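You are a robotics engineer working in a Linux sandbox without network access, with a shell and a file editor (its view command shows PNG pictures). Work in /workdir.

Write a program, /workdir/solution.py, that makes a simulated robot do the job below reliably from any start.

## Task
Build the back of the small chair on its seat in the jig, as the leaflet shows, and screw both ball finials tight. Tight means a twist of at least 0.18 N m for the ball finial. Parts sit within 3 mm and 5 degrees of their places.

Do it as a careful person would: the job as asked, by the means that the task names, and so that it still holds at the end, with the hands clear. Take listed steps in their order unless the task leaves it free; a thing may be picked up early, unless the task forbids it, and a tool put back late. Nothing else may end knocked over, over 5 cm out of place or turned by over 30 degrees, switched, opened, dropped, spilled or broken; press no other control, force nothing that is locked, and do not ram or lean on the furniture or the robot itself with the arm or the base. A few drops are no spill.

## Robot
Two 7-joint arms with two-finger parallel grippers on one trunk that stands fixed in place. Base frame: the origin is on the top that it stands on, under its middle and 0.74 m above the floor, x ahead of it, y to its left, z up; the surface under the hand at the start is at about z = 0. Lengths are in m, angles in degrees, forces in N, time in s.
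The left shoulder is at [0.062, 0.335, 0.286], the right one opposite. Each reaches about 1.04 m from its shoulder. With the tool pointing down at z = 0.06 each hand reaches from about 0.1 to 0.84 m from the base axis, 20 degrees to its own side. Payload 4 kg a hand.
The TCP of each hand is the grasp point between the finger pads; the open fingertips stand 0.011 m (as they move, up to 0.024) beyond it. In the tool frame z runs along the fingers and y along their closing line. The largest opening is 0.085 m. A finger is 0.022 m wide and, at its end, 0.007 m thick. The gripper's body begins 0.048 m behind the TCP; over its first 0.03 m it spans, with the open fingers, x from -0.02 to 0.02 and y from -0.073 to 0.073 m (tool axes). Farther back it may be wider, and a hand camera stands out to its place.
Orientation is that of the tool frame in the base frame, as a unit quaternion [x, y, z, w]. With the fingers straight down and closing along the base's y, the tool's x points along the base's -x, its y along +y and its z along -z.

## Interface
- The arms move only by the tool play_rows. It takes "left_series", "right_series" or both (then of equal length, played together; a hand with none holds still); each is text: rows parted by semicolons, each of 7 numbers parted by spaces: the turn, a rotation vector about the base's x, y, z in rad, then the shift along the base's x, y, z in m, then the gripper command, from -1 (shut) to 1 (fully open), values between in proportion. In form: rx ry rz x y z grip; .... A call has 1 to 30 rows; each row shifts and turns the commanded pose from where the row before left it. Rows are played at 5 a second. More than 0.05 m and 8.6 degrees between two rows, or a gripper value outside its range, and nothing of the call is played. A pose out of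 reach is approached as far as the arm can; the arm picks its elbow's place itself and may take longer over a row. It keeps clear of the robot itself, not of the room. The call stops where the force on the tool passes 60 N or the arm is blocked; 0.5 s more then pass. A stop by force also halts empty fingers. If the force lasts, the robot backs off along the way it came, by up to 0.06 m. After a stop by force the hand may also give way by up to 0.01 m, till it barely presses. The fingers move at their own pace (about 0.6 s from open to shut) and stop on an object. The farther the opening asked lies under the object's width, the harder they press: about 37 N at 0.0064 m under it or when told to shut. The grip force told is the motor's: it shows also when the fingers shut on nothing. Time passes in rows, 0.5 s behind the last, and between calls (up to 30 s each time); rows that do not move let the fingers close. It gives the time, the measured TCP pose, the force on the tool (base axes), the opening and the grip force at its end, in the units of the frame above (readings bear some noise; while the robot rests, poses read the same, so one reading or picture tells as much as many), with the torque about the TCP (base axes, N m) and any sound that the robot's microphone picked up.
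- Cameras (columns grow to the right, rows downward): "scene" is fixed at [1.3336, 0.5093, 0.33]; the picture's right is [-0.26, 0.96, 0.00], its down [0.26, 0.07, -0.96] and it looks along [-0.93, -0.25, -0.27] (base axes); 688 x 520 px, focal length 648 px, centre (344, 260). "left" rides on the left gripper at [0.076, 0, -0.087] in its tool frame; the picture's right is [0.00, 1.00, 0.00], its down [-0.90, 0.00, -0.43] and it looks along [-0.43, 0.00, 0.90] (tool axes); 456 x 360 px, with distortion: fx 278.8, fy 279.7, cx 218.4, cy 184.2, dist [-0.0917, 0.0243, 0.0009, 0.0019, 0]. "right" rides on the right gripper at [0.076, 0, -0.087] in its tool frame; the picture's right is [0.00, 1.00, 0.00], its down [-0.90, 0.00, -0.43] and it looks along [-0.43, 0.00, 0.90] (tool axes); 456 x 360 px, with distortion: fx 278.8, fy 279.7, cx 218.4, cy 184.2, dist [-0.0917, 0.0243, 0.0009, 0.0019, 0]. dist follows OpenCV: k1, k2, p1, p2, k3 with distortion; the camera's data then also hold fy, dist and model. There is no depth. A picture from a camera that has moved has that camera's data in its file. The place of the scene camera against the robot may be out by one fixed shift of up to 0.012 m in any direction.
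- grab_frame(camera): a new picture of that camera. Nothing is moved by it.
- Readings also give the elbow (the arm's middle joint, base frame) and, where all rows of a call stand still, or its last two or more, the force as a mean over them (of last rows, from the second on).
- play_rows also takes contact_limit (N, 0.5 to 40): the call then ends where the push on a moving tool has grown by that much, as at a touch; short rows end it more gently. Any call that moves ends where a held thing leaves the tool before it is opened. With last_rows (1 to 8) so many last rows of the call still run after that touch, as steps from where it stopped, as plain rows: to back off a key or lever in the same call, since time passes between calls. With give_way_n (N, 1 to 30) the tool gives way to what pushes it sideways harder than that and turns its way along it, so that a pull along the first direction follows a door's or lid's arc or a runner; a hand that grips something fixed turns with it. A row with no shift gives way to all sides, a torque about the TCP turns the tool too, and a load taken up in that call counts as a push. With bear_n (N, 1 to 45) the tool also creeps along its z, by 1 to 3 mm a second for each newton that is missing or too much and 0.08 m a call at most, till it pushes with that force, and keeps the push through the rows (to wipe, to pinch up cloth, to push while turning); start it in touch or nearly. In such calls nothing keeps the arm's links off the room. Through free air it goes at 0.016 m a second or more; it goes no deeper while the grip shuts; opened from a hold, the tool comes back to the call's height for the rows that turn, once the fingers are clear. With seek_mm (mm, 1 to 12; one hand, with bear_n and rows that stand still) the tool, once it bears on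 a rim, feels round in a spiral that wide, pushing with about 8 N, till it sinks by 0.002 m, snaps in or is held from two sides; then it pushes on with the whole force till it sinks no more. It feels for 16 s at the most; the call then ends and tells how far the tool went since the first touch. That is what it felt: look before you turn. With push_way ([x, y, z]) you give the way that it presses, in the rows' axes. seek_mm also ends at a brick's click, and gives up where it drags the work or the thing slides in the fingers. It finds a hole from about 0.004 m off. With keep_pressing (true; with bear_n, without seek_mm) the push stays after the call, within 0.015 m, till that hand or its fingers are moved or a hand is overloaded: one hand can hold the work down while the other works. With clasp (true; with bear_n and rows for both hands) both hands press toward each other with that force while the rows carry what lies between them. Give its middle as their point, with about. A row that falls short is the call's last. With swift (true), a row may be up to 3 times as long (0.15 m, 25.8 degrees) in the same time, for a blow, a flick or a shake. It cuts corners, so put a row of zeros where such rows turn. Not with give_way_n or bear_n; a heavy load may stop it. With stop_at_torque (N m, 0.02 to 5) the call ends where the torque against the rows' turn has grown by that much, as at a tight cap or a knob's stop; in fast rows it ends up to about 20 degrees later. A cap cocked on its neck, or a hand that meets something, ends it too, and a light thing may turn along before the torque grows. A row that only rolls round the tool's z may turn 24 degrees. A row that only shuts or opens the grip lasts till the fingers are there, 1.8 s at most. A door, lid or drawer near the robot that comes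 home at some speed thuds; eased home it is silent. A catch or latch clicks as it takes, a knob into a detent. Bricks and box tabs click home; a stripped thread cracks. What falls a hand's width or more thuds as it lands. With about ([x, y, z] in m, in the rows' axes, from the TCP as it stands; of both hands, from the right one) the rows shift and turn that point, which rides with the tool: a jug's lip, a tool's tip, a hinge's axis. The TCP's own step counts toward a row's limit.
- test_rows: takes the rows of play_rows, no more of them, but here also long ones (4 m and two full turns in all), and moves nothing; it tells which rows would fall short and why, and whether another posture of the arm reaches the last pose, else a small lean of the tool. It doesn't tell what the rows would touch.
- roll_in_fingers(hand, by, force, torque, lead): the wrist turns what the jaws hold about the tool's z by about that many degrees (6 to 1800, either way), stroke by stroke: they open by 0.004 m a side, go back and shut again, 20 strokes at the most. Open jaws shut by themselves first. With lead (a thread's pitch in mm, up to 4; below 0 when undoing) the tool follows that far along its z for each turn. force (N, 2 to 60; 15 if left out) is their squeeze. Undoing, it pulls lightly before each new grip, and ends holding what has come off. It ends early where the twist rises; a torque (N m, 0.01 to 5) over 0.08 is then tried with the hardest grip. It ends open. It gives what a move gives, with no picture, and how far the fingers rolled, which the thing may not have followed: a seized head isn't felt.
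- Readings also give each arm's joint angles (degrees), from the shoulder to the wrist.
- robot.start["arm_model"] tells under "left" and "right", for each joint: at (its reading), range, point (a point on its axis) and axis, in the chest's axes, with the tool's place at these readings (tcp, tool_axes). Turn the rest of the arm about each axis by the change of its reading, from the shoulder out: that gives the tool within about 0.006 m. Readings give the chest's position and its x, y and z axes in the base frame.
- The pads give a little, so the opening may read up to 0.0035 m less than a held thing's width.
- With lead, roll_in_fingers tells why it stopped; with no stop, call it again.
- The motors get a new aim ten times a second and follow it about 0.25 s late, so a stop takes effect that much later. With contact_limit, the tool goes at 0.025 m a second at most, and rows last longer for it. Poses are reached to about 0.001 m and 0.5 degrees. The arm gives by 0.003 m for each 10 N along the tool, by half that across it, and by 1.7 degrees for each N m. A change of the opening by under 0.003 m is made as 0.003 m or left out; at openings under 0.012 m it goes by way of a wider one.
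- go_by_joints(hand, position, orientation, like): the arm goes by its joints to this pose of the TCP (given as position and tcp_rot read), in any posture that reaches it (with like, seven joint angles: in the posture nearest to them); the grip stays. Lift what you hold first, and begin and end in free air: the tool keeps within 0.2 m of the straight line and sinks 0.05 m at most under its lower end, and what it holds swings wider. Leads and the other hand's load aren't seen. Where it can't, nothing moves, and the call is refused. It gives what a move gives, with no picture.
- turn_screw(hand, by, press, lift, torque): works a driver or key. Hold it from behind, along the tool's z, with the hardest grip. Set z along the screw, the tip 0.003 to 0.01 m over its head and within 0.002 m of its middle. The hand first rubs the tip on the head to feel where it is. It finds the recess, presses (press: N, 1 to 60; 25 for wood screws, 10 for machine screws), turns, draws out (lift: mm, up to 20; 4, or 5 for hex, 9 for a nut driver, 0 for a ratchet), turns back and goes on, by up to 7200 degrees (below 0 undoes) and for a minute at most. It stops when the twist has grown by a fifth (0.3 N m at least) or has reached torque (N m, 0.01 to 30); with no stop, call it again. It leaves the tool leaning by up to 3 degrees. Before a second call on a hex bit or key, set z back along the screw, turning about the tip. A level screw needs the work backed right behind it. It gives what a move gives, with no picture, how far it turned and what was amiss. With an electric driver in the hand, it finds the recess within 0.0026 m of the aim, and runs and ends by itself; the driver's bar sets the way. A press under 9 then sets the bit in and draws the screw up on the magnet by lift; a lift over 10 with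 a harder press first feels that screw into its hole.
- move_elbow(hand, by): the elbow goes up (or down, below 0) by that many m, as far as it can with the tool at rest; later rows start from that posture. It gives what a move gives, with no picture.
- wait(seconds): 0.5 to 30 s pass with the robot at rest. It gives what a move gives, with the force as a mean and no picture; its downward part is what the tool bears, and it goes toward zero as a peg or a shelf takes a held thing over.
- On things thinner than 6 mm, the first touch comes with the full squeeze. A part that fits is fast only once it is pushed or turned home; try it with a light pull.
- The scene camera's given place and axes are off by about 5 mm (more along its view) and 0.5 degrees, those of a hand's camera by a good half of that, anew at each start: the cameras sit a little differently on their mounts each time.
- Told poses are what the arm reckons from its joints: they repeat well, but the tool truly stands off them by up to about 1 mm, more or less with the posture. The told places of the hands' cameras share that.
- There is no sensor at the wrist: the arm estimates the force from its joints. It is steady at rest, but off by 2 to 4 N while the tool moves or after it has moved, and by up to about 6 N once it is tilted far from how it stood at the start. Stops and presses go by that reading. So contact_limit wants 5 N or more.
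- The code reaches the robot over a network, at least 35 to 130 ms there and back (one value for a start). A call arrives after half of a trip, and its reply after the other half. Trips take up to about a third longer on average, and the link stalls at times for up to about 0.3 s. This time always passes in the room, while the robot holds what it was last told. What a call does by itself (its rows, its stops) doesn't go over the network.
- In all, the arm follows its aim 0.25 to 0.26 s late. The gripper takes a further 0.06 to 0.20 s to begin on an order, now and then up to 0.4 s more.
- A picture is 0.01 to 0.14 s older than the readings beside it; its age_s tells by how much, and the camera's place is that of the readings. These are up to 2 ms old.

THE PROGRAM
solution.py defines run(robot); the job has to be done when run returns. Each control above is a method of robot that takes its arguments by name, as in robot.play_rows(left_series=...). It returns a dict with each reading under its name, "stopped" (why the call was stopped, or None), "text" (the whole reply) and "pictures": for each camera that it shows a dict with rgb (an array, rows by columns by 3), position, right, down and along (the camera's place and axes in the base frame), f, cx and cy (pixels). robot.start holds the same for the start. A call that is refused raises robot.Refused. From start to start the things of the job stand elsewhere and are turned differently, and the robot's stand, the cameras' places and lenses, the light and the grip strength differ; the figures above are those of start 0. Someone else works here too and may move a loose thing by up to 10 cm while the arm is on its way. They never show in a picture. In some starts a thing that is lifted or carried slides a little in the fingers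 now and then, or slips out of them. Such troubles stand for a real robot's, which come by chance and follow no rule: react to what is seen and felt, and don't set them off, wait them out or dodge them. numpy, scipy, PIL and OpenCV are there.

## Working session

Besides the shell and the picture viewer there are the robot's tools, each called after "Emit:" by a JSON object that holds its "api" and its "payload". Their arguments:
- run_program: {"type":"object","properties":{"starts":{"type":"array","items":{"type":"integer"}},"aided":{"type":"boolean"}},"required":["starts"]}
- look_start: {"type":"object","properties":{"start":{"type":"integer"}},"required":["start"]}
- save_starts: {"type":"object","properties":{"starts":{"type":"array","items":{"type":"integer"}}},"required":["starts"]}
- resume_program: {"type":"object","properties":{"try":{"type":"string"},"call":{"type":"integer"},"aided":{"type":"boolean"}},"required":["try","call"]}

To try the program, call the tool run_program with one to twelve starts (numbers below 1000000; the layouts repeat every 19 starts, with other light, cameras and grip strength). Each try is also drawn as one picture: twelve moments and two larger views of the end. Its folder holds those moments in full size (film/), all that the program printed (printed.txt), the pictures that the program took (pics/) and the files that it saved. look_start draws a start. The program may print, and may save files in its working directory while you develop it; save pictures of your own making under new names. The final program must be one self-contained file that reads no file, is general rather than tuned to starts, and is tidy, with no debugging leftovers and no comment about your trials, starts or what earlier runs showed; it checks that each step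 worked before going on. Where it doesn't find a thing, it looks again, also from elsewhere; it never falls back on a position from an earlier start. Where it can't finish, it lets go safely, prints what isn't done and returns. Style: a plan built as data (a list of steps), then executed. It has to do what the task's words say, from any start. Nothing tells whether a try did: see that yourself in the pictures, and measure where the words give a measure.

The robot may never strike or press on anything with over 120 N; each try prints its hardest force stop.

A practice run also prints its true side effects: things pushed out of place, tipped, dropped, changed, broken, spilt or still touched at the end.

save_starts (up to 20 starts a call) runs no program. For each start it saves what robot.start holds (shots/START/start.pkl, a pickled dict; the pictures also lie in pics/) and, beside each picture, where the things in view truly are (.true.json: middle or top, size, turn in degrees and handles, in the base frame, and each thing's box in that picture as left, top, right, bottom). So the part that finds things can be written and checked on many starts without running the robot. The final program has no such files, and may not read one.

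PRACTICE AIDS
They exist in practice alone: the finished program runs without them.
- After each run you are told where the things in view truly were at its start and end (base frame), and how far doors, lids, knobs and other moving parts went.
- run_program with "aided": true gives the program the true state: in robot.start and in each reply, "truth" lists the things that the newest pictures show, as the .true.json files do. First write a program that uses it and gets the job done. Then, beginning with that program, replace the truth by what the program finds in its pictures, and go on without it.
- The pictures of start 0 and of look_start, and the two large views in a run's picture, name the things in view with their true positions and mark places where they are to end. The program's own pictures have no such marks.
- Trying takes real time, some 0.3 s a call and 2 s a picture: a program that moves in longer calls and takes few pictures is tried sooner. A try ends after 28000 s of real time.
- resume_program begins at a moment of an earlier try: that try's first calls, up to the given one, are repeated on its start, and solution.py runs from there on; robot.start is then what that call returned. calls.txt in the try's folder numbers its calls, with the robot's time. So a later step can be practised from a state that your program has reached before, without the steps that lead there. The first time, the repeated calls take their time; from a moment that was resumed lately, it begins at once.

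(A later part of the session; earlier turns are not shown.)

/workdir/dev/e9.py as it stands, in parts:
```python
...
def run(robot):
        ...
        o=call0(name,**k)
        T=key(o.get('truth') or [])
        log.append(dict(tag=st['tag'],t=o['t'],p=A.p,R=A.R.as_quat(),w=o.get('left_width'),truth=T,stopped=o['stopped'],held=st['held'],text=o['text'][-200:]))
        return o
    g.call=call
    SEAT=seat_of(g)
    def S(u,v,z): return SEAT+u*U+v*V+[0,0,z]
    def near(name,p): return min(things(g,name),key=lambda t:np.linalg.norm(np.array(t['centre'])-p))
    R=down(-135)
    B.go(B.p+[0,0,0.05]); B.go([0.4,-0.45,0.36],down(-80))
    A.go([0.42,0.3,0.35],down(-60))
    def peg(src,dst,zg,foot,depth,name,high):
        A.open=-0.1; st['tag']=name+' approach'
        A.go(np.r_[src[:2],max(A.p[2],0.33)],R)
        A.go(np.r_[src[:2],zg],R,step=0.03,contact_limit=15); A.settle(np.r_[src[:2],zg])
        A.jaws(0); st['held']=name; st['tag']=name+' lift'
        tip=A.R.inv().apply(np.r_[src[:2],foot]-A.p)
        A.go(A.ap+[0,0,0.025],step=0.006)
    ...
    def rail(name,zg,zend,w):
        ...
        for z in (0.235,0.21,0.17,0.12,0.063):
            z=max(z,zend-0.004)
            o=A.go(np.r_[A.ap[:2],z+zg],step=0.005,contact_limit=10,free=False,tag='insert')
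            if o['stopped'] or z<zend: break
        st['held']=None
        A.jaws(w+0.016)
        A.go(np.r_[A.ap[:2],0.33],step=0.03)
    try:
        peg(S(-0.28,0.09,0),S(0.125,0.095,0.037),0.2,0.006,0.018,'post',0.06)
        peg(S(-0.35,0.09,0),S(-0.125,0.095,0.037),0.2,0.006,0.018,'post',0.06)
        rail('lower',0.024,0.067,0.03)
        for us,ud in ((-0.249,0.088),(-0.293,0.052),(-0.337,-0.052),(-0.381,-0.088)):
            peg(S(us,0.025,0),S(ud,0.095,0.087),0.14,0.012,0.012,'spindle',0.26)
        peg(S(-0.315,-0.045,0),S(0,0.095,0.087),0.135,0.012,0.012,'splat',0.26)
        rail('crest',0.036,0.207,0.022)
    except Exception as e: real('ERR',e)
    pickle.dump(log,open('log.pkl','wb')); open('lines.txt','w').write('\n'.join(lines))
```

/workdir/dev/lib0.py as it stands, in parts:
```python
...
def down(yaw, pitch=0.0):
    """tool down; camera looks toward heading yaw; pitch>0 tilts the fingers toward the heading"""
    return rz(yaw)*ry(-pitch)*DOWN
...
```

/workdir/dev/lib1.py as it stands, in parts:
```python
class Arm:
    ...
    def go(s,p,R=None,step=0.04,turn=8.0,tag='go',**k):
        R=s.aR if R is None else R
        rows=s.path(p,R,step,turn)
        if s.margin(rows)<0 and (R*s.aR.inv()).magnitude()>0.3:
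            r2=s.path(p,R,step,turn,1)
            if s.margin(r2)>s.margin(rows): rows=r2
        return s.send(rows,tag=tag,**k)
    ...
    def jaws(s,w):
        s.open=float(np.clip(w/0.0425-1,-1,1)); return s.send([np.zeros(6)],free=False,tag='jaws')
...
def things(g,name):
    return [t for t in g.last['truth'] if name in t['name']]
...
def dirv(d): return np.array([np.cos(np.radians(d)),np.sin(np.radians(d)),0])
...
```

```bash
cd /workdir; cat > dev/trouble.py <<'E'
import pickle,sys,numpy as np
from scipy.spatial.transform import Rotation as Rot
np.set_printoptions(precision=1,suppress=True,linewidth=200)
for d in sys.argv[1:]:
    L=pickle.load(open(d+'/log.pkl','rb')); print(d)
    ref=None; prev=None
    for i,e in enumerate(L):
        R=Rot.from_quat(e['R'])
        if e['held'] and 'insert' not in e['tag']:
            c=[t for t in e['truth'] if e['held'] in t['name']]
            if c:
                t=min(c,key=lambda t:np.linalg.norm(np.array(t['centre'])[:2]-e['p'][:2]))
                r=R.inv().apply(np.array(t['centre'])-e['p'])*1000
                if ref is None: ref=(r,t['tilt'])
                if np.abs(r-ref[0]).max()>1.6 or t['tilt']!=ref[1]:
                    print('  ',i,e['t'],e['tag'],'rel',r,'d',r-ref[0],'tilt',t['tilt'],'yaw',t['yaw'],'w',e['w'],'z',e['p'][2],e['stopped'] or ''); ref=(r,t['tilt'])
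        else: ref=None
        if e['stopped'] and 'force on the tool changed' not in e['stopped']: print('   STOP',i,e['tag'],e['stopped'][:150])
        if prev and not e['held'] and not prev['held']:
            for t in e['truth']:
                c=[u for u in prev['truth'] if u['name']==t['name']]
                if len(c)==len([u for u in e['truth'] if u['name']==t['name']]):
                    u=min(c,key=lambda u:np.linalg.norm(np.array(u['centre'])-t['centre']))
                    dd=np.array(t['centre'])-u['centre']
                    if np.linalg.norm(dd)>0.004: print('   MOVED',i,e['t'],e['tag'],t['name'],dd*1000,u['yaw'],t['yaw'],'hand from',(prev['p']-u['centre'])*1000,'to',(e['p']-u['centre'])*1000)
        prev=e
E
python3 dev/trouble.py runs/014_start* | cut -c1-220 | head -90
```

```text
runs/014_start1
   38 75.8 lower carry rel [  8.1 112.4 290.3] d [  7.5 112.5 276.2] tilt 90 yaw 126.0 w 0.0 z 0.3049 stopped in row 4 (left hand): the held thing left the tool; the commanded pose is now the measured one
   STOP 38 lower carry stopped in row 4 (left hand): the held thing left the tool; the commanded pose is now the measured one
   39 78.6 lower lower rel [283.5 115.2 270.6] d [275.4   2.7 -19.7] tilt 90 yaw 126.0 w 0.0 z 0.285 
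   MOVED 59 121.0 spindle insert turned spindle [-36.  86. -96.] 45.0 21.0 hand from [-0.1 -5.4 90.2] to [ -0.4  -5.3 222. ]
   MOVED 87 183.7 spindle insert turned spindle [ 39. -64. -64.] 45.0 31.0 hand from [-2.9  4.2 90.7] to [ -2.7   4.8 221.7]
   MOVED 114 251.6 crest approach lower back rail [6. 4. 2.] 126.0 126.0 hand from [15.1 28.5 37.9] to [17.7 30.8 34.9]
   MOVED 115 252.8 crest approach arched crest rail [6. 4. 0.] 126.0 125.0 hand from [-0.3 -0.2 26.9] to [-1.1 -1.1 17.3]
   STOP 118 crest lift stopped in row 3 (left hand): the held thing left the tool; the commanded pose is now the measured one
   120 262.5 crest carry rel [-0.1 -0.2 25.2] d [-0.4 -0.6 -0.5] tilt 1 yaw 45.0 w 0.0221 z 0.3152 
runs/014_start10
   37 72.6 lower lift rel [-1.3 -0.7 22.3] d [-0.6 -0.3  8.9] tilt 0 yaw 137.0 w 0.0301 z 0.3043 
   38 73.4 lower carry rel [ -2.4  -7.3 293.7] d [ -1.1  -6.6 271.4] tilt 0 yaw 139.0 w 0.0 z 0.3037 stopped in row 1 (left hand): the held thing left the tool; the commanded pose is now the measured one
   STOP 38 lower carry stopped in row 1 (left hand): the held thing left the tool; the commanded pose is now the measured one
   39 76.4 lower lower rel [206.9 101.1 274.3] d [209.3 108.4 -19.4] tilt 0 yaw 139.0 w 0.0 z 0.2838 
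   111 230.1 splat carry rel [ 0.6 -0.4 57.3] d [-0.1 -0.   5.9] tilt 0 yaw 45.0 w 0.008 z 0.3833 
runs/014_start13
   8 22.5 post carry rel [-0.3  0.3 77.8] d [-0.1  0.4 -0.3] tilt 1 yaw 45.0 w 0.0164 z 0.2538 
   9 23.3 post lower rel [-0.2  0.5 77.4] d [ 0.1  0.2 -0.4] tilt 0 yaw 45.0 w 0.0164 z 0.2384 
runs/014_start2
runs/014_start3
   11 25.6 post carry rel [-0.8  0.4 78.3] d [-1.2  0.6  0.4] tilt 1 yaw 45.0 w 0.0163 z 0.2533 
   109 242.0 splat carry rel [ 0.8 -1.  57.8] d [-0.4 -0.   5.6] tilt 0 yaw 45.0 w 0.0079 z 0.3838 
runs/014_start5
runs/014_start7
runs/014_start8
   41 75.5 lower lift rel [ 1.   0.6 16.7] d [0.4 0.3 2.2] tilt 0 yaw -32.0 w 0.0301 z 0.3047 
```

```bash
cd /workdir; python3 - <<'E'
s=open('dev/e9.py').read()
s=s.replace("    try:\n        peg(S(-0.28","""    def fin(c,k):
        st['tag']='finial approach'; A.open=0.042/0.0425-1
        for z in (0.33,0.15,0.08):
          for j in range(2):
            t=near('finial',c); c=np.array(t['centre']); b=c+dirv(t['yaw']-90)*0.006
            Rr=down((t['yaw']-90)%180+90)
            if np.linalg.norm(A.p-np.r_[b[:2],z])>0.004: A.go(np.r_[b[:2],z],Rr)
        if np.linalg.norm(A.p-np.r_[b[:2],z])>0.004: A.go(S(0.2,0,0.35),R); return
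        A.go(np.r_[b[:2],0.027],step=0.02,contact_limit=10); A.jaws(0); st['held']='finial'; st['tag']='finial lift'
        A.go(A.ap+[0,0,0.02],step=0.01); A.go(np.r_[A.ap[:2],0.32],step=0.03); st['tag']='finial carry'
        A.go(S(0.125,0.095,0.32),step=0.03); A.go(S(0.3,-0.1*k,0.32),step=0.03);  A.go(S(0.3,-0.1*k,0.028),step=0.03)
        st['held']=None; A.jaws(0.042); A.go(np.r_[A.ap[:2],0.33])
    try:
        peg(S(-0.28""")
s=s.replace("        rail('crest',0.036,0.207,0.022)\n","        rail('crest',0.036,0.207,0.022)\n        for k,c in enumerate(F): fin(c,k)\n")
s=s.replace("    R=down(-135)\n","    R=down(-135); F=[np.array(c) for c in {tuple(t['centre']) for t in things(g,'finial')}]\n")
open('dev/e9.py','w').write(s)
E
cat dev/lib0.py dev/kin0.py dev/lib1.py dev/e9.py > solution.py; python3 -c "print([(s,s%19) for s in (21,24,26,29,32,34,35,40,43,45,48,51)])"
```

```text
[(21, 2), (24, 5), (26, 7), (29, 10), (32, 13), (34, 15), (35, 16), (40, 2), (43, 5), (45, 7), (48, 10), (51, 13)]
```

Emit:
{"api": "run_program", "payload": {"starts": [21,24,26,29,32,34,35,40,43,45,48,51], "aided": true}}

```text
start 21: the program ran to its end; ended at 311 s after 146 calls; force stops 0; side effects: none; picture: runs/015_start21/film.png
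truly, at the start (base frame, m): chair post middle [0.12, -0.05, 0.123], turned 45.0 degrees; chair post middle [0.17, 0.0, 0.123], turned 45.0 degrees; lower back rail middle [0.609, 0.279, 0.01], turned 137.0 degrees; turned spindle middle [0.144, -0.117, 0.084], turned 45.0 degrees; turned spindle middle [0.175, -0.086, 0.084], turned 45.0 degrees; turned spindle middle [0.206, -0.055, 0.084], turned 45.0 degrees; turned spindle middle [0.238, -0.024, 0.084], turned 45.0 degrees; vase splat middle [0.24, -0.12, 0.084], turned 45.0 degrees; arched crest rail middle [0.63, 0.374, 0.023], turned -38.0 degrees; ball finial middle [0.719, 0.418, 0.013], turned 37.0 degrees; ball finial middle [0.664, 0.483, 0.013], turned -148.0 degrees; leaflet middle [0.414, 0.607, 0.133], turned 55.0 degrees; small chair seat middle [0.431, 0.134, 0.025], turned 45.0 degrees
truly, at the end (base frame, m): chair post middle [0.276, 0.113, 0.136], turned 45.0 degrees; chair post middle [0.452, 0.29, 0.136], turned 45.0 degrees; lower back rail middle [0.364, 0.201, 0.081], turned 45.0 degrees; turned spindle middle [0.302, 0.139, 0.151], turned 23.0 degrees; turned spindle middle [0.327, 0.164, 0.151], turned 45.0 degrees; turned spindle middle [0.401, 0.238, 0.151], turned 45.0 degrees; turned spindle middle [0.426, 0.264, 0.151], turned 45.0 degrees; vase splat middle [0.364, 0.201, 0.151], turned 45.0 degrees; arched crest rail middle [0.364, 0.201, 0.235], turned -135.0 degrees; ball finial middle [0.719, 0.418, 0.013], turned 37.0 degrees; ball finial middle [0.67, 0.483, 0.013], turned -144.0 degrees; small chair seat middle [0.431, 0.134, 0.025], turned 45.0 degrees

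start 24: the program ran to its end; ended at 310 s after 149 calls; force stops 0; side effects: none; picture: runs/015_start24/film.png
truly, at the start (base frame, m): chair post middle [0.049, -0.12, 0.123], turned 45.0 degrees; chair post middle [0.099, -0.071, 0.123], turned 45.0 degrees; lower back rail middle [0.514, 0.211, 0.01], turned 136.0 degrees; turned spindle middle [0.073, -0.188, 0.084], turned 45.0 degrees; turned spindle middle [0.105, -0.157, 0.084], turned 45.0 degrees; turned spindle middle [0.136, -0.126, 0.084], turned 45.0 degrees; turned spindle middle [0.167, -0.095, 0.084], turned 45.0 degrees; vase splat middle [0.17, -0.191, 0.084], turned 45.0 degrees; arched crest rail middle [0.566, 0.251, 0.023], turned 139.0 degrees; ball finial middle [0.63, 0.368, 0.013], turned -116.0 degrees; ball finial middle [0.606, 0.303, 0.013], turned 65.0 degrees; small chair seat middle [0.361, 0.064, 0.025], turned 45.0 degrees; leaflet middle [0.381, 0.546, 0.133], turned 57.0 degrees
truly, at the end (base frame, m): chair post middle [0.205, 0.042, 0.136], turned 45.0 degrees; chair post middle [0.382, 0.219, 0.136], turned 45.0 degrees; lower back rail middle [0.293, 0.13, 0.081], turned 45.0 degrees; turned spindle middle [0.231, 0.068, 0.151], turned 45.0 degrees; turned spindle middle [0.257, 0.094, 0.151], turned 45.0 degrees; turned spindle middle [0.33, 0.167, 0.151], turned 45.0 degrees; turned spindle middle [0.355, 0.193, 0.151], turned 45.0 degrees; vase splat middle [0.293, 0.131, 0.151], turned 45.0 degrees; arched crest rail middle [0.294, 0.131, 0.235], turned 45.0 degrees; ball finial middle [0.633, 0.365, 0.013], turned -117.0 degrees; ball finial middle [0.608, 0.302, 0.013], turned 65.0 degrees; small chair seat middle [0.361,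 0.064, 0.025], turned 45.0 degrees

start 26: the program ran to its end; ended at 322 s after 159 calls; force stops 0; side effects: none; picture: runs/015_start26/film.png
truly, at the start (base frame, m): chair post middle [0.049, -0.12, 0.123], turned 45.0 degrees; chair post middle [0.099, -0.071, 0.123], turned 45.0 degrees; lower back rail middle [0.533, 0.237, 0.01], turned 128.0 degrees; turned spindle middle [0.073, -0.188, 0.084], turned 45.0 degrees; turned spindle middle [0.105, -0.157, 0.084], turned 45.0 degrees; turned spindle middle [0.136, -0.126, 0.084], turned 45.0 degrees; turned spindle middle [0.167, -0.095, 0.084], turned 45.0 degrees; vase splat middle [0.17, -0.191, 0.084], turned 45.0 degrees; arched crest rail middle [0.576, 0.285, 0.023], turned 136.0 degrees; ball finial middle [0.57, 0.453, 0.013], turned 56.0 degrees; ball finial middle [0.612, 0.391, 0.013], turned -113.0 degrees; small chair seat middle [0.361, 0.064, 0.025], turned 45.0 degrees; leaflet middle [0.424, 0.539, 0.133], turned 46.0 degrees
truly, at the end (base frame, m): chair post middle [0.205, 0.042, 0.136], turned 45.0 degrees; chair post middle [0.382, 0.219, 0.136], turned 45.0 degrees; lower back rail middle [0.294, 0.131, 0.081], turned 45.0 degrees; turned spindle middle [0.231, 0.069, 0.151], turned 45.0 degrees; turned spindle middle [0.257, 0.094, 0.151], turned 45.0 degrees; turned spindle middle [0.331, 0.168, 0.151], turned 45.0 degrees; turned spindle middle [0.356, 0.193, 0.151], turned 45.0 degrees; vase splat middle [0.294, 0.131, 0.151], turned 45.0 degrees; arched crest rail middle [0.294, 0.13, 0.235], turned 45.0 degrees; ball finial middle [0.571, 0.453, 0.013], turned 56.0 degrees; ball finial middle [0.626, 0.209, 0.013], turned -117.0 degrees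; small chair seat middle [0.361, 0.064, 0.025], turned 45.0 degrees

start 29: the program ran to its end; ended at 321 s after 155 calls; force stops 0; side effects: none; picture: runs/015_start29/film.png
truly, at the start (base frame, m): chair post middle [0.049, -0.12, 0.123], turned 45.0 degrees; chair post middle [0.099, -0.071, 0.123], turned 45.0 degrees; lower back rail middle [0.525, 0.217, 0.01], turned 137.0 degrees; turned spindle middle [0.073, -0.188, 0.084], turned 45.0 degrees; turned spindle middle [0.105, -0.157, 0.084], turned 45.0 degrees; turned spindle middle [0.136, -0.126, 0.084], turned 45.0 degrees; turned spindle middle [0.167, -0.095, 0.084], turned 45.0 degrees; vase splat middle [0.17, -0.191, 0.084], turned 45.0 degrees; arched crest rail middle [0.565, 0.277, 0.023], turned 142.0 degrees; ball finial middle [0.545, 0.404, 0.013], turned 65.0 degrees; ball finial middle [0.615, 0.438, 0.013], turned -121.0 degrees; small chair seat middle [0.361, 0.064, 0.025], turned 45.0 degrees; leaflet middle [0.352, 0.52, 0.133], turned 29.0 degrees
truly, at the end (base frame, m): chair post middle [0.205, 0.042, 0.136], turned 45.0 degrees; chair post middle [0.382, 0.219, 0.136], turned 45.0 degrees; lower back rail middle [0.294, 0.13, 0.081], turned 45.0 degrees; turned spindle middle [0.232, 0.068, 0.151], turned 32.0 degrees; turned spindle middle [0.257, 0.093, 0.151], turned 45.0 degrees; turned spindle middle [0.331, 0.167, 0.151], turned 69.0 degrees; turned spindle middle [0.356, 0.193, 0.151], turned 45.0 degrees; vase splat middle [0.294, 0.13, 0.151], turned 45.0 degrees; arched crest rail middle [0.572, 0.293, 0.011], turned 134.0 degrees; ball finial middle [0.546, 0.404, 0.013], turned 64.0 degrees; ball finial middle [0.621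, 0.44, 0.013], turned -121.0 degrees; small chair seat middle [0.361, 0.064, 0.025], turned 45.0 degrees

start 32: the program ran to its end; ended at 314 s after 148 calls; force stops 0; side effects: none; picture: runs/015_start32/film.png
truly, at the start (base frame, m): chair post middle [0.12, -0.049, 0.123], turned 45.0 degrees; chair post middle [0.17, 0.0, 0.123], turned 45.0 degrees; lower back rail middle [0.581, 0.314, 0.01], turned 128.0 degrees; turned spindle middle [0.144, -0.117, 0.084], turned 45.0 degrees; turned spindle middle [0.175, -0.086, 0.084], turned 45.0 degrees; turned spindle middle [0.206, -0.055, 0.084], turned 45.0 degrees; turned spindle middle [0.238, -0.024, 0.084], turned 45.0 degrees; vase splat middle [0.24, -0.12, 0.084], turned 45.0 degrees; arched crest rail middle [0.635, 0.361, 0.023], turned 136.0 degrees; ball finial middle [0.702, 0.386, 0.013], turned 75.0 degrees; ball finial middle [0.651, 0.433, 0.013], turned 155.0 degrees; leaflet middle [0.407, 0.591, 0.133], turned 54.0 degrees; small chair seat middle [0.431, 0.134, 0.025], turned 45.0 degrees
truly, at the end (base frame, m): chair post middle [0.276, 0.113, 0.136], turned 45.0 degrees; chair post middle [0.453, 0.29, 0.136], turned 45.0 degrees; lower back rail middle [0.364, 0.201, 0.081], turned 45.0 degrees; turned spindle middle [0.302, 0.139, 0.151], turned 41.0 degrees; turned spindle middle [0.328, 0.165, 0.151], turned 45.0 degrees; turned spindle middle [0.401, 0.238, 0.151], turned 27.0 degrees; turned spindle middle [0.427, 0.264, 0.151], turned 45.0 degrees; vase splat middle [0.364, 0.201, 0.151], turned 45.0 degrees; arched crest rail middle [0.365, 0.202, 0.235], turned 45.0 degrees; ball finial middle [0.702, 0.386, 0.013], turned 75.0 degrees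; ball finial middle [0.655, 0.429, 0.013], turned 159.0 degrees; small chair seat middle [0.431, 0.134, 0.025], turned 45.0 degrees

start 34: the program ran to its end; ended at 333 s after 161 calls; force stops 0; side effects: none; picture: runs/015_start34/film.png
truly, at the start (base frame, m): chair post middle [0.12, -0.05, 0.123], turned 45.0 degrees; chair post middle [0.17, 0.0, 0.123], turned 45.0 degrees; lower back rail middle [0.574, 0.297, 0.01], turned 137.0 degrees; turned spindle middle [0.144, -0.117, 0.084], turned 45.0 degrees; turned spindle middle [0.175, -0.086, 0.084], turned 45.0 degrees; turned spindle middle [0.206, -0.055, 0.084], turned 45.0 degrees; turned spindle middle [0.238, -0.024, 0.084], turned 45.0 degrees; vase splat middle [0.24, -0.12, 0.084], turned 45.0 degrees; arched crest rail middle [0.648, 0.371, 0.023], turned 148.0 degrees; ball finial middle [0.735, 0.479, 0.013], turned 136.0 degrees; ball finial middle [0.715, 0.417, 0.013], turned 123.0 degrees; small chair seat middle [0.431, 0.134, 0.025], turned 45.0 degrees; leaflet middle [0.467, 0.64, 0.133], turned 36.0 degrees
truly, at the end (base frame, m): chair post middle [0.276, 0.113, 0.136], turned 45.0 degrees; chair post middle [0.453, 0.29, 0.136], turned 45.0 degrees; lower back rail middle [0.364, 0.201, 0.081], turned 45.0 degrees; turned spindle middle [0.302, 0.139, 0.151], turned 45.0 degrees; turned spindle middle [0.328, 0.164, 0.151], turned 45.0 degrees; turned spindle middle [0.401, 0.238, 0.151], turned 45.0 degrees; turned spindle middle [0.427, 0.263, 0.151], turned 45.0 degrees; vase splat middle [0.365, 0.201, 0.151], turned 45.0 degrees; arched crest rail middle [0.365, 0.202, 0.235], turned 45.0 degrees; ball finial middle [0.739, 0.475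, 0.013], turned 138.0 degrees; ball finial middle [0.718, 0.419, 0.013], turned 123.0 degrees; small chair seat middle [0.431, 0.134, 0.025], turned 45.0 degrees

start 35: the program ran to its end; ended at 317 s after 151 calls; force stops 0; side effects: none; picture: runs/015_start35/film.png
truly, at the start (base frame, m): chair post middle [0.085, -0.085, 0.123], turned 45.0 degrees; chair post middle [0.134, -0.035, 0.123], turned 45.0 degrees; lower back rail middle [0.581, 0.248, 0.01], turned 135.0 degrees; turned spindle middle [0.109, -0.153, 0.084], turned 45.0 degrees; turned spindle middle [0.14, -0.122, 0.084], turned 45.0 degrees; turned spindle middle [0.171, -0.091, 0.084], turned 45.0 degrees; turned spindle middle [0.202, -0.059, 0.084], turned 45.0 degrees; vase splat middle [0.205, -0.156, 0.084], turned 45.0 degrees; arched crest rail middle [0.578, 0.348, 0.023], turned 145.0 degrees; ball finial middle [0.665, 0.467, 0.013], turned -138.0 degrees; ball finial middle [0.693, 0.338, 0.013], turned 109.0 degrees; leaflet middle [0.371, 0.523, 0.133], turned 47.0 degrees; small chair seat middle [0.396, 0.099, 0.025], turned 45.0 degrees
truly, at the end (base frame, m): chair post middle [0.241, 0.078, 0.136], turned 45.0 degrees; chair post middle [0.417, 0.254, 0.136], turned 45.0 degrees; lower back rail middle [0.329, 0.166, 0.081], turned 45.0 degrees; turned spindle middle [0.266, 0.104, 0.151], turned 45.0 degrees; turned spindle middle [0.292, 0.129, 0.151], turned 45.0 degrees; turned spindle middle [0.365, 0.203, 0.151], turned 45.0 degrees; turned spindle middle [0.391, 0.229, 0.151], turned 45.0 degrees; vase splat middle [0.328, 0.166, 0.151], turned 45.0 degrees; arched crest rail middle [0.329, 0.166, 0.235], turned 45.0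 degrees; ball finial middle [0.672, 0.469, 0.013], turned -138.0 degrees; ball finial middle [0.694, 0.338, 0.013], turned 109.0 degrees; small chair seat middle [0.396, 0.099, 0.025], turned 45.0 degrees

start 40: the program ran to its end; ended at 336 s after 151 calls; force stops 0; side effects: none; picture: runs/015_start40/film.png
truly, at the start (base frame, m): chair post middle [0.12, -0.05, 0.123], turned 45.0 degrees; chair post middle [0.17, 0.0, 0.123], turned 45.0 degrees; lower back rail middle [0.609, 0.279, 0.01], turned 137.0 degrees; turned spindle middle [0.144, -0.117, 0.084], turned 45.0 degrees; turned spindle middle [0.175, -0.086, 0.084], turned 45.0 degrees; turned spindle middle [0.206, -0.055, 0.084], turned 45.0 degrees; turned spindle middle [0.238, -0.024, 0.084], turned 45.0 degrees; vase splat middle [0.24, -0.12, 0.084], turned 45.0 degrees; arched crest rail middle [0.63, 0.374, 0.023], turned -38.0 degrees; ball finial middle [0.719, 0.418, 0.013], turned 37.0 degrees; ball finial middle [0.664, 0.483, 0.013], turned -148.0 degrees; leaflet middle [0.414, 0.607, 0.133], turned 55.0 degrees; small chair seat middle [0.431, 0.134, 0.025], turned 45.0 degrees
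truly, at the end (base frame, m): chair post middle [0.276, 0.113, 0.136], turned 45.0 degrees; chair post middle [0.453, 0.29, 0.136], turned 45.0 degrees; lower back rail middle [0.364, 0.202, 0.081], turned 45.0 degrees; turned spindle middle [0.302, 0.14, 0.151], turned 45.0 degrees; turned spindle middle [0.327, 0.165, 0.151], turned 45.0 degrees; turned spindle middle [0.401, 0.238, 0.151], turned 45.0 degrees; turned spindle middle [0.426, 0.264, 0.151], turned 45.0 degrees; vase splat middle [0.364, 0.202, 0.151], turned 45.0 degrees; arched crest rail middle [0.364, 0.201, 0.235], turned -135.0 degrees; ball finial middle [0.719, 0.418, 0.013], turned 37.0 degrees; ball finial middle [0.67, 0.484, 0.013], turned -146.0 degrees; small chair seat middle [0.431, 0.134, 0.025], turned 45.0 degrees

start 43: the program ran to its end; ended at 333 s after 160 calls; force stops 1, the hardest at 60 N; side effects: none; picture: runs/015_start43/film.png
truly, at the start (base frame, m): chair post middle [0.049, -0.12, 0.123], turned 45.0 degrees; chair post middle [0.099, -0.071, 0.123], turned 45.0 degrees; lower back rail middle [0.514, 0.211, 0.01], turned 136.0 degrees; turned spindle middle [0.073, -0.188, 0.084], turned 45.0 degrees; turned spindle middle [0.105, -0.157, 0.084], turned 45.0 degrees; turned spindle middle [0.136, -0.126, 0.084], turned 45.0 degrees; turned spindle middle [0.167, -0.095, 0.084], turned 45.0 degrees; vase splat middle [0.17, -0.191, 0.084], turned 45.0 degrees; arched crest rail middle [0.566, 0.251, 0.023], turned 139.0 degrees; ball finial middle [0.63, 0.368, 0.013], turned -116.0 degrees; ball finial middle [0.606, 0.303, 0.013], turned 65.0 degrees; small chair seat middle [0.361, 0.064, 0.025], turned 45.0 degrees;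 leaflet middle [0.381, 0.546, 0.133], turned 57.0 degrees
truly, at the end (base frame, m): chair post middle [0.205, 0.042, 0.136], turned 45.0 degrees; chair post middle [0.382, 0.219, 0.136], turned 45.0 degrees; lower back rail middle [0.293, 0.131, 0.081], turned 45.0 degrees; turned spindle middle [0.231, 0.069, 0.151], turned 45.0 degrees; turned spindle middle [0.256, 0.094, 0.151], turned 45.0 degrees; turned spindle middle [0.33, 0.168, 0.151], turned 45.0 degrees; turned spindle middle [0.355, 0.193, 0.151], turned 45.0 degrees; vase splat middle [0.293, 0.131, 0.151], turned 45.0 degrees; arched crest rail middle [0.293, 0.13, 0.235], turned 45.0 degrees; ball finial middle [0.635, 0.365, 0.013], turned -119.0 degrees; ball finial middle [0.607, 0.303, 0.013], turned 64.0 degrees; small chair seat middle [0.361, 0.064, 0.025], turned 45.0 degrees

start 45: the program ran to its end; ended at 314 s after 163 calls; force stops 0; side effects: none; picture: runs/015_start45/film.png
truly, at the start (base frame, m): chair post middle [0.049, -0.12, 0.123], turned 45.0 degrees; chair post middle [0.099, -0.071, 0.123], turned 45.0 degrees; lower back rail middle [0.533, 0.237, 0.01], turned 128.0 degrees; turned spindle middle [0.073, -0.188, 0.084], turned 45.0 degrees; turned spindle middle [0.105, -0.157, 0.084], turned 45.0 degrees; turned spindle middle [0.136, -0.126, 0.084], turned 45.0 degrees; turned spindle middle [0.167, -0.095, 0.084], turned 45.0 degrees; vase splat middle [0.17, -0.191, 0.084], turned 45.0 degrees; arched crest rail middle [0.576, 0.285, 0.023], turned 136.0 degrees; ball finial middle [0.57, 0.453, 0.013], turned 56.0 degrees; ball finial middle [0.612, 0.391, 0.013], turned -113.0 degrees; leaflet middle [0.424, 0.539, 0.133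], turned 46.0 degrees; small chair seat middle [0.361, 0.064, 0.025], turned 45.0 degrees
truly, at the end (base frame, m): chair post middle [0.205, 0.042, 0.136], turned 45.0 degrees; chair post middle [0.382, 0.219, 0.136], turned 45.0 degrees; lower back rail middle [0.294, 0.131, 0.081], turned 45.0 degrees; turned spindle middle [0.231, 0.068, 0.151], turned 31.0 degrees; turned spindle middle [0.257, 0.094, 0.151], turned 45.0 degrees; turned spindle middle [0.331, 0.167, 0.151], turned 45.0 degrees; turned spindle middle [0.356, 0.193, 0.151], turned 45.0 degrees; vase splat middle [0.164, -0.031, 0.053], turned -136.0 degrees; arched crest rail middle [0.523, 0.247, 0.011], turned 124.0 degrees; ball finial middle [0.571, 0.453, 0.013], turned 55.0 degrees; ball finial middle [0.619, 0.388, 0.013], turned -115.0 degrees; small chair seat middle [0.361, 0.064, 0.025], turned 45.0 degrees

start 48: the program ran to its end; ended at 314 s after 151 calls; force stops 0; side effects: none; picture: runs/015_start48/film.png
truly, at the start (base frame, m): chair post middle [0.049, -0.12, 0.123], turned 45.0 degrees; chair post middle [0.099, -0.071, 0.123], turned 45.0 degrees; lower back rail middle [0.525, 0.217, 0.01], turned 137.0 degrees; turned spindle middle [0.073, -0.188, 0.084], turned 45.0 degrees; turned spindle middle [0.105, -0.157, 0.084], turned 45.0 degrees; turned spindle middle [0.136, -0.126, 0.084], turned 45.0 degrees; turned spindle middle [0.167, -0.095, 0.084], turned 45.0 degrees; vase splat middle [0.17, -0.191, 0.084], turned 45.0 degrees; arched crest rail middle [0.565, 0.277, 0.023], turned 142.0 degrees; ball finial middle [0.545, 0.404, 0.013], turned 65.0 degrees; ball finial middle [0.615, 0.438, 0.013], turned -121.0 degrees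; leaflet middle [0.352, 0.52, 0.133], turned 29.0 degrees; small chair seat middle [0.361, 0.064, 0.025], turned 45.0 degrees
truly, at the end (base frame, m): chair post middle [0.205, 0.042, 0.136], turned 45.0 degrees; chair post middle [0.382, 0.219, 0.136], turned 45.0 degrees; lower back rail middle [0.527, 0.214, 0.01], turned 137.0 degrees; turned spindle middle [0.045, -0.125, 0.031], turned 33.0 degrees; turned spindle middle [0.257, 0.093, 0.109], turned 37.0 degrees; turned spindle middle [0.331, 0.166, 0.109], turned 44.0 degrees; turned spindle middle [0.355, 0.194, 0.109], turned 44.0 degrees; vase splat middle [0.293, 0.131, 0.109], turned 45.0 degrees; arched crest rail middle [0.293, 0.131, 0.235], turned 45.0 degrees; ball finial middle [0.546, 0.404, 0.013], turned 65.0 degrees; ball finial middle [0.616, 0.438, 0.013], turned -122.0 degrees; small chair seat middle [0.361, 0.064, 0.025], turned 45.0 degrees

start 51: the program ran to its end; ended at 321 s after 148 calls; force stops 0; side effects: none; picture: runs/015_start51/film.png
truly, at the start (base frame, m): chair post middle [0.12, -0.05, 0.123], turned 45.0 degrees; chair post middle [0.17, 0.0, 0.123], turned 45.0 degrees; lower back rail middle [0.581, 0.314, 0.01], turned 128.0 degrees; turned spindle middle [0.144, -0.117, 0.084], turned 45.0 degrees; turned spindle middle [0.175, -0.086, 0.084], turned 45.0 degrees; turned spindle middle [0.206, -0.055, 0.084], turned 45.0 degrees; turned spindle middle [0.238, -0.024, 0.084], turned 45.0 degrees; vase splat middle [0.24, -0.12, 0.084], turned 45.0 degrees; arched crest rail middle [0.635, 0.361, 0.023], turned 136.0 degrees; ball finial middle [0.702, 0.386, 0.013], turned 75.0 degrees; ball finial middle [0.651, 0.433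, 0.013], turned 155.0 degrees; leaflet middle [0.407, 0.591, 0.133], turned 54.0 degrees; small chair seat middle [0.431, 0.134, 0.025], turned 45.0 degrees
truly, at the end (base frame, m): chair post middle [0.276, 0.113, 0.136], turned 45.0 degrees; chair post middle [0.453, 0.29, 0.136], turned 45.0 degrees; lower back rail middle [0.364, 0.202, 0.081], turned 45.0 degrees; turned spindle middle [0.302, 0.139, 0.151], turned 45.0 degrees; turned spindle middle [0.327, 0.165, 0.151], turned 45.0 degrees; turned spindle middle [0.401, 0.238, 0.151], turned 45.0 degrees; turned spindle middle [0.426, 0.264, 0.151], turned 45.0 degrees; vase splat middle [0.364, 0.202, 0.151], turned 45.0 degrees; arched crest rail middle [0.364, 0.202, 0.235], turned 45.0 degrees; ball finial middle [0.704, 0.385, 0.013], turned 74.0 degrees; ball finial middle [0.652, 0.435, 0.013], turned 155.0 degrees; small chair seat middle [0.431, 0.134, 0.025], turned 45.0 degrees
```

```bash
cd /workdir; python3 dev/trouble.py runs/015_start* | grep -v "finial approach" | sed 's/; the commanded.*//; s/stopped in row//' | cut -c1-170 | head -70; grep -n "" runs/015_start21/lines.txt | tail -12 | cut -c1-200; grep -i "60 N\|passes\|force on the tool p" runs/015_start43/lines.txt | cut -c1-300
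```

```text
runs/015_start21
   114 251.5 crest carry rel [-1.1 -0.2 18.7] d [-0.8  0.1  6. ] tilt 0 yaw -135.0 w 0.022 z 0.3167 
   STOP 127 finial lift  3 (left hand): the held thing left the tool
   128 273.9 finial lift rel [ -0.7  -5.5 278. ] d [ -1.4   0.7 229.3] tilt 83 yaw 37.0 w 0.0 z 0.291 
   129 277.1 finial carry rel [282.4 -25.4 309. ] d [283.  -19.9  31. ] tilt 83 yaw -148.0 w 0.0 z 0.3184 
   130 279.0 finial carry rel [102.1 -10.6 306.3] d [-180.3   14.8   -2.6] tilt 83 yaw 37.0 w 0.0 z 0.3188 
   131 281.6 finial carry rel [103.8 -11.4  14.5] d [   1.7   -0.8 -291.8] tilt 83 yaw 37.0 w 0.0 z 0.0268 
   STOP 139 finial lift  3 (left hand): the held thing left the tool
   140 296.8 finial lift rel [ -1.3   7.4 306.6] d [ -2.9  -0.3 257.6] tilt 81 yaw -144.0 w 0.0 z 0.3196 
   141 299.4 finial carry rel [281.4 -49.2 312. ] d [282.7 -56.7   5.3] tilt 81 yaw -144.0 w 0.0 z 0.3203 
   142 304.5 finial carry rel [  73.  -118.4  307.1] d [-208.5  -69.2   -4.9] tilt 83 yaw 37.0 w 0.0 z 0.3193 
   143 307.2 finial carry rel [  79.3 -119.    15.6] d [   6.3   -0.6 -291.5] tilt 83 yaw 37.0 w 0.0 z 0.0282 
runs/015_start24
   STOP 130 finial lift  2 (left hand): the held thing left the tool
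   131 277.1 finial lift rel [ -3.9   3.3 306.4] d [  0.2  -3.2 259. ] tilt 90 yaw -117.0 w 0.0 z 0.3194 
   132 279.7 finial carry rel [171.7 160.3 309.7] d [175.6 157.    3.2] tilt 83 yaw 65.0 w 0.0 z 0.3195 
   133 281.8 finial carry rel [ 36.9  13.5 307. ] d [-134.8 -146.7   -2.7] tilt 83 yaw 65.0 w 0.0 z 0.3197 
   134 284.4 finial carry rel [39.1 17.2 14.3] d [   2.2    3.7 -292.7] tilt 83 yaw 65.0 w 0.0 z 0.027 
   STOP 142 finial lift  2 (left hand): the held thing left the tool
   143 298.6 finial lift rel [  0.3  -2.9 306.9] d [ -0.    0.8 257.5] tilt 83 yaw 65.0 w 0.0 z 0.3199 
   144 301.0 finial carry rel [171.1 170.6 307.3] d [170.9 173.5   0.4] tilt 83 yaw 65.0 w 0.0 z 0.3199 
   145 303.5 finial carry rel [ 72.8 -72.4 307.3] d [ -98.3 -243.    -0. ] tilt 83 yaw 65.0 w 0.0 z 0.3199 
   146 306.0 finial carry rel [ 73.  -73.7  15.5] d [   0.1   -1.3 -291.8] tilt 83 yaw 65.0 w 0.0 z 0.0283 
runs/015_start26
   STOP 140 finial lift  2 (left hand): the held thing left the tool
   141 285.7 finial lift rel [ -0.2  -4.8 307.7] d [ -0.    0.2 258.5] tilt 83 yaw 56.0 w 0.0 z 0.3207 
   142 288.6 finial carry rel [270.6  96.2 307.9] d [270.8 101.    0.2] tilt 83 yaw -113.0 w 0.0 z 0.3202 
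   143 290.5 finial carry rel [118.2 -30.2 307.3] d [-152.4 -126.4   -0.5] tilt 83 yaw -113.0 w 0.0 z 0.3205 
   144 293.1 finial carry rel [118.1 -30.6  15. ] d [  -0.1   -0.4 -292.4] tilt 83 yaw -113.0 w 0.0 z 0.0278 
   156 318.0 finial carry rel [ -3.5 -16.4  29.3] d [-1.1 -0.8 -1.2] tilt 82 yaw -113.0 w 0.0059 z 0.0426 
   MOVED 158 322.3 finial carry ball finial [ 4. -3. -1.] -116.0 -117.0 hand from [24.4 -6.4 29.5] to [ 21.7  -6.7 302.7]
runs/015_start29
   9 21.7 post lift rel [-0.6  0.6 94.6] d [-0.5  0.5 16.6] tilt 1 yaw 45.0 w 0.0158 z 0.2536 
   12 26.6 post lower rel [-0.7  0.2 91.8] d [-0.1 -0.4 -2.8] tilt 1 yaw 45.0 w 0.0158 z 0.2448 
   13 27.4 post lower rel [ 0.   1.1 83.9] d [ 0.7  0.9 -7.9] tilt 2 yaw 45.0 w 0.0158 z 0.2369 
   MOVED 17 32.9 post insert chair post [  5.  -5. -17.] 45.0 44.0 hand from [ 1.3 -2.3 72.1] to [  1.2  -2.5 178.9]
   37 72.7 lower carry rel [ 0.5  0.8 17. ] d [0.2 0.2 2.9] tilt 0 yaw 45.0 w 0.03 z 0.305 
   108 236.0 splat lower rel [-0.9  0.4 54.8] d [-0.6  0.4  3.9] tilt 0 yaw 45.0 w 0.0079 z 0.2188 
   121 256.2 crest lift rel [ -0.1  -4.3 291.3] d [  0.2  -4.5 278.5] tilt 37 yaw 134.0 w 0.0 z 0.3193  9 (left hand): the held thing left the tool
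   STOP 121 crest lift  9 (left hand): the held thing left the tool
   122 260.4 crest carry rel [309.2  88.6 306.9] d [309.4  92.9  15.6] tilt 90 yaw 135.0 w 0.0 z 0.3173 
   123 261.4 crest lower rel [309.3  89.7 285.7] d [  0.1   1.1 -21.1] tilt 90 yaw 135.0 w 0.0 z 0.2968 
   124 262.2 crest lower rel [308.3  88.  285.5] d [-1.  -1.7 -0.2] tilt 90 yaw 135.0 w 0.0 z 0.296 
   STOP 136 finial lift  2 (left hand): the held thing left the tool
   137 283.0 finial lift rel [  2.2   4.8 307.3] d [ -0.   -3.1 258. ] tilt 90 yaw -121.0 w 0.0 z 0.3202 
   138 285.8 finial carry rel [241.3  40.6 309.4] d [239.1  35.8   2.1] tilt 83 yaw 65.0 w 0.0 z 0.3203 
   139 287.8 finial carry rel [ 94.1 -92.4 306.6] d [-147.2 -133.    -2.9] tilt 83 yaw 65.0 w 0.0 z 0.3201 
   140 290.4 finial carry rel [ 92.1 -97.9  30.4] d [  -2.    -5.5 -276.2] tilt 83 yaw 65.0 w 0.0 z 0.0458 
   STOP 148 finial lift  2 (left hand): the held thing left the tool
   149 309.3 finial lift rel [  1.5  -4.4 306.1] d [  0.2  -0.3 256.7] tilt 83 yaw 64.0 w 0.0 z 0.3191 
   150 311.9 finial carry rel [238.5  70.4 306. ] d [237.   74.8  -0.1] tilt 83 yaw 64.0 w 0.0 z 0.319 
   151 314.4 finial carry rel [ 140.  -171.3  305.1] d [ -98.4 -241.7   -0.9] tilt 83 yaw 64.0 w 0.0 z 0.3182 
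   152 317.0 finial carry rel [ 138.5 -177.4   29.9] d [  -1.5   -6.1 -275.2] tilt 83 yaw 64.0 w 0.0 z 0.0459 
runs/015_start32
   STOP 129 finial lift  2 (left hand): the held thing left the tool
   130 274.1 finial lift rel [ -2.1  -4.7 306.4] d [ -2.7   0.3 257.4] tilt 83 yaw 75.0 w 0.0 z 0.3194 
   131 277.0 finial carry rel [189.9 153.8 308.4] d [192.  158.5   2. ] tilt 83 yaw 155.0 w 0.0 z 0.3194 
   132 278.9 finial carry rel [ 52.2  46.4 306.4] d [-137.6 -107.4   -2. ] tilt 83 yaw 75.0 w 0.0 z 0.3191 
   133 281.5 finial carry rel [53.7 45.7 14.6] d [   1.5   -0.7 -291.8] tilt 83 yaw 75.0 w 0.0 z 0.0273 
   142 298.8 finial lift rel [ -5.2   8.8 307. ] d [ -3.8   0.4 250. ] tilt 81 yaw 159.0 w 0.0 z 0.3201 
   143 301.3 finial carry rel [ 120.3 -210.   310.4] d [ 125.5 -218.8    3.4] tilt 81 yaw 159.0 w 0.0 z 0.3204 
   144 307.6 finial carry rel [-63.1 -94.7 305.5] d [-183.4  115.3   -4.9] tilt 83 yaw 75.0 w 0.0 z 0.3195 
   145 310.3 finial carry rel [-58.3 -94.3  14.9] d [   4.9    0.4 -290.6] tilt 83 yaw 75.0 w 0.0 z 0.0282 
runs/015_start34
   STOP 141 finial lift  3 (left hand): the held thing left the tool
   142 293.4 finial lift rel [ -2.6   3.6 281.8] d [ -2.3   1.8 232.9] tilt 90 yaw 123.0 w 0.0 z 0.2948 
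   143 296.7 finial carry rel [  36.9 -291.8  309. ] d [  39.6 -295.3   27.2] tilt 90 yaw 123.0 w 0.0 z 0.3193 
   144 298.7 finial carry rel [ -19.4 -100.   305.2] d [-56.4 191.8  -3.8] tilt 90 yaw 123.0 w 0.0 z 0.3179 
   145 301.5 finial carry rel [ -20.1 -102.1   15.3] d [  -0.6   -2.1 -289.9] tilt 90 yaw 123.0 w 0.0 z 0.0277 
   155 319.6 finial lift rel [ -1.4   6.2 214.1] d [ -2.5   1.2 166.2] tilt 81 yaw 138.0 w 0.0 z 0.2271 
153:go         286.3 p [0.6606 0.4872 0.3298] e [-0.2 -0.9 -0.2] [ 0.1 -0.2  0. ] F [0.5, -0.7, -0.5] [0.07, 0.06, 0.03] w 0.042 [ -6  49  35  29 -27 105  -9]  
154:go         288.0 p [0.6608 0.4877 0.1494] e [-0.  -0.4 -0.6] [ 0.2 -0.2  0. ] F [0.4, 0.5, -1.4] [-0.07, 0.02, -0.08] w 0.042 [  0  52  34  59 -27  75  -2]  
155:go         289.1 p [0.6607 0.4875 0.0796] e [-0.1 -0.6 -0.4] [ 0.3 -0.2  0.2] F [-0.2, 1.0, -0.1] [-0.22, 0.01, 0.03] w 0.042 [  0  56  32  64 -29  67   0]  
156:go         291.9 p [0.6644 0.4886 0.0428] e [ 3.6  0.5 15.8] [ 0.1 -1.1  0. ] F [1.1, -0.1, 0.5] [0.01, 0.1, 0.0] w 0.042 [  0  59  32  66 -31  62   2] stopped in row 3 (left hand): the force on t
157:jaws       293.3 p [0.6658 0.4911 0.0501] e [2.2 3.  8.1] [ 0.5 -0.6  0.2] F [0.3, -0.1, 9.9] [0.26, 0.04, -0.03] w 0.0 [  0  59  32  66 -31  62   1]  
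158:go         294.4 p [0.6637 0.4885 0.062 ] e [0.1 0.4 0. ] [ 0.3 -0.2  0. ] F [-0.4, 0.6, -2.0] [-0.16, -0.08, -0.1] w 0.0 [  0  58  32  65 -30  64   1] stopped in row 3 (left hand): the held thing
159:go         296.8 p [0.663  0.4888 0.3196] e [-0.6  0.7 -0.4] [ 0.2 -0.1  0. ] F [-0.4, -0.4, -1.1] [-0.07, -0.04, -0.07] w 0.0 [ -6  48  33  32 -25 102  -8]  
160:go         299.4 p [0.4522 0.2904 0.3203] e [-0.3  0.5  0.3] [ 0.3 -0.3  0. ] F [0.0, 0.3, -0.7] [-0.03, 0.0, 0.01] w 0.0 [ 35  12  36  92  -7  77 -30]  
161:go         304.5 p [0.7141 0.2772 0.3193] e [-0.   1.5 -0.7] [ 0.3 -0.4  0. ] F [0.6, -0.6, -0.2] [0.01, 0.04, -0.05] w 0.0 [  7  61  72   2 -70 117 -36]  
162:go         307.2 p [0.7147 0.275  0.0282] e [ 0.6 -0.7  0.2] [ 0.1 -0.2  0. ] F [1.2, -0.8, -1.1] [-0.01, 0.09, -0.15] w 0.0 [ 29  78  78  57 -74  85  -6]  
163:jaws       308.4 p [0.7144 0.2753 0.0289] e [ 0.3 -0.4  0.9] [ 0.1 -0.2  0. ] F [0.8, -0.7, -0.4] [-0.08, 0.2, -0.17] w 0.0424 [ 29  78  78  57 -74  85  -6]  
164:go         310.9 p [0.7134 0.276  0.3204] e [-0.7  0.3 -9.6] [ 0.3 -0.4  0. ] F [0.5, -0.1, -1.6] [-0.03, 0.07, -0.04] w 0.0424 [  7  61  75   2 -73 117 -36]  
go         296.3 p [0.6297 0.371  0.0515] e [  1.3   0.3 -10.5] [-0.4 -0.8 -0.2] F [-0.7, -0.5, 2.8] [0.08, -0.08, -0.25] w 0.0 [ -5  50   0  79  -1  50 -59] stopped in row 3 (left hand): the force on the tool passed its limit at 60 N (the readings are from after the stop); the commanded pose is now
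```

```bash
cd /workdir; python3 dev/trouble.py runs/015_start* | grep -v "finial" | sed 's/; the commanded.*//; s/stopped in row//' | cut -c1-150 | tail -n +22 | head -50; sed -n 7,20p runs/015_start29/lines.txt | cut -c1-150
```

```text
   11 32.9 post carry rel [-0.1 -0.2 88.4] d [0.1 0.3 0.5] tilt 0 yaw 46.0 w 0.016 z 0.2534 
   12 33.7 post lower rel [-0.1  0.3 88.6] d [0.  0.6 0.2] tilt 1 yaw 46.0 w 0.016 z 0.2386 
   15 36.1 post lower rel [ 0.1 -0.9 88.7] d [ 0.3 -1.2  0.1] tilt 0 yaw 46.0 w 0.016 z 0.2387 
   40 84.4 lower carry rel [-0.5 -1.  16.5] d [-0.2 -0.5  2.6] tilt 0 yaw 45.0 w 0.03 z 0.3045 
runs/015_start45
   112 228.9 splat carry rel [-191.5   14.5  330.9] d [-191.2   14.6  279.8] tilt 98 yaw -141.0 w 0.0 z 0.3834  12 (left hand): the held thing left th
   STOP 112 splat carry  12 (left hand): the held thing left the tool
   113 231.3 splat lower rel [-205.    22.1  165.7] d [ -13.6    7.6 -165.2] tilt 98 yaw -136.0 w 0.0 z 0.2187 
   115 232.8 splat lower rel [-206.7   22.5  165.2] d [-1.6  0.4 -0.5] tilt 98 yaw -136.0 w 0.0 z 0.2182 
   128 253.2 crest lift rel [ 0.4 -0.2 17.1] d [ 0.1 -0.4  4.2] tilt 0 yaw 136.0 w 0.022 z 0.3161 
   129 254.7 crest carry rel [  0.6  40.  305.3] d [  0.3  40.2 288.2] tilt 90 yaw 124.0 w 0.0 z 0.316  6 (left hand): the held thing left the tool
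   STOP 129 crest carry  6 (left hand): the held thing left the tool
   130 257.4 crest lower rel [245.4  80.3 283.7] d [244.7  40.3 -21.6] tilt 90 yaw 124.0 w 0.0 z 0.2963 
   131 258.2 crest lower rel [247.1  80.3 282. ] d [ 1.7  0.  -1.7] tilt 90 yaw 124.0 w 0.0 z 0.2952 
runs/015_start48
   33 70.7 lower lift rel [ -3.1  -1.6 295.3] d [ -2.8  -2.2 281.4] tilt 1 yaw 137.0 w 0.0 z 0.3053  9 (left hand): the held thing left the tool
   STOP 33 lower lift  9 (left hand): the held thing left the tool
   34 74.5 lower carry rel [225.1 107.1 294.6] d [228.2 108.7  -0.7] tilt 0 yaw 137.0 w 0.0 z 0.3051 
   35 75.5 lower lower rel [224.6 106.4 274.1] d [ -0.5  -0.7 -20.5] tilt 0 yaw 137.0 w 0.0 z 0.2851 
   90 196.2 spindle lift rel [ 26.6 -65.1 305.9] d [ 26.4 -64.9 250. ] tilt 90 yaw 35.0 w 0.0 z 0.34  7 (left hand): the held thing left the tool
   STOP 90 spindle lift  7 (left hand): the held thing left the tool
   91 199.0 spindle carry rel [ 37.4   0.  278.5] d [ 10.8  65.1 -27.4] tilt 1 yaw 37.0 w 0.0 z 0.3876 
   92 201.4 spindle lower rel [ 36.9   0.4 112.9] d [  -0.5    0.4 -165.6] tilt 1 yaw 37.0 w 0.0 z 0.2219 
runs/015_start51
settle     18.1 p [ 0.0984 -0.0703  0.2004] e [ 0.4  0.5 -0.6] [ 0.1 -0.1  0. ] F [-0.1, -1.7, -1.2] [0.14, -0.02, 0.04] w 0.0389 [  88   19    5  104
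      tip err [-0.6  0.5  0.4]
jaws       19.3 p [ 0.0984 -0.0703  0.2005] e [ 0.4  0.5 -0.5] [ 0.1 -0.1  0. ] F [-0.2, -1.7, -1.2] [0.17, -0.01, 0.04] w 0.0165 [  88   19    5  104
go         20.9 p [ 0.098 -0.071  0.226] e [ 0.  -0.2  0. ] [0.1 0.  0. ] F [-1.1, -0.5, -1.8] [0.09, -0.12, 0.03] w 0.0165 [  88   18    5  101   -2 
go         21.7 p [ 0.0979 -0.0704  0.2536] e [-0.1  0.4 -0.4] [ 0.1 -0.1  0. ] F [0.0, 0.0, -2.8] [-0.11, 0.12, -0.04] w 0.0158 [  88   16    5   98 
go         25.1 p [0.3825 0.2193 0.2525] e [ 0.7  0.1 -1.5] [-0.1 -0.1  0.2] F [-1.6, -0.4, -2.8] [-0.06, -0.24, 0.17] w 0.0158 [ 47   8  32 109  -5  
go         25.9 p [0.3844 0.2191 0.2479] e [ 2.6 -0.1  8.9] [-0.3 -0.7  0. ] F [-0.8, 0.3, 16.0] [0.01, 0.05, 0.17] w 0.0158 [ 47   8  32 110  -5  62 
settle     26.6 p [0.3807 0.2203 0.2448] e [ 2.1 -0.9  4.7] [-0.4 -0.7  0. ] F [-1.2, -0.1, 22.4] [0.06, 0.09, 0.25] w 0.0158 [ 47   8  32 111  -5  61
settle     27.4 p [0.3788 0.2216 0.2369] e [ 0.9 -0.5 -2.1] [-0.5 -0.3  0. ] F [-0.1, -0.5, 18.8] [-0.06, 0.1, 0.25] w 0.0158 [ 46   8  32 113  -5  59
settle     28.2 p [0.3779 0.2215 0.2363] e [ 0.9 -0.6 -3.4] [-0.2 -0.5  0. ] F [1.6, 0.0, 13.3] [-0.11, 0.02, 0.23] w 0.0158 [ 47   8  32 113  -5  59 
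      tip err [ 0.4  0.1 -3.1]
insert     30.2 p [0.3783 0.2217 0.225 ] e [ 1.2 -0.4 17.9] [-0.4 -0.3  0. ] F [-1.2, -1.2, -0.3] [0.07, -0.16, 0.16] w 0.0165 [ 46   9  32 114  -6  5
jaws       31.5 p [0.3783 0.2217 0.2251] e [ 0.8 -0.4  0.9] [-0.4 -0.3  0. ] F [-1.1, -1.1, 0.1] [0.07, -0.16, 0.15] w 0.0347 [ 46   9  32 114  -6  57
go         32.9 p [0.3782 0.2215 0.3319] e [ 0.7 -0.6  1.9] [-0.5 -0.6  0. ] F [0.3, -1.5, -2.0] [0.24, 0.22, 0.1] w 0.0347 [ 47   2  30 100  -1  77 -
```

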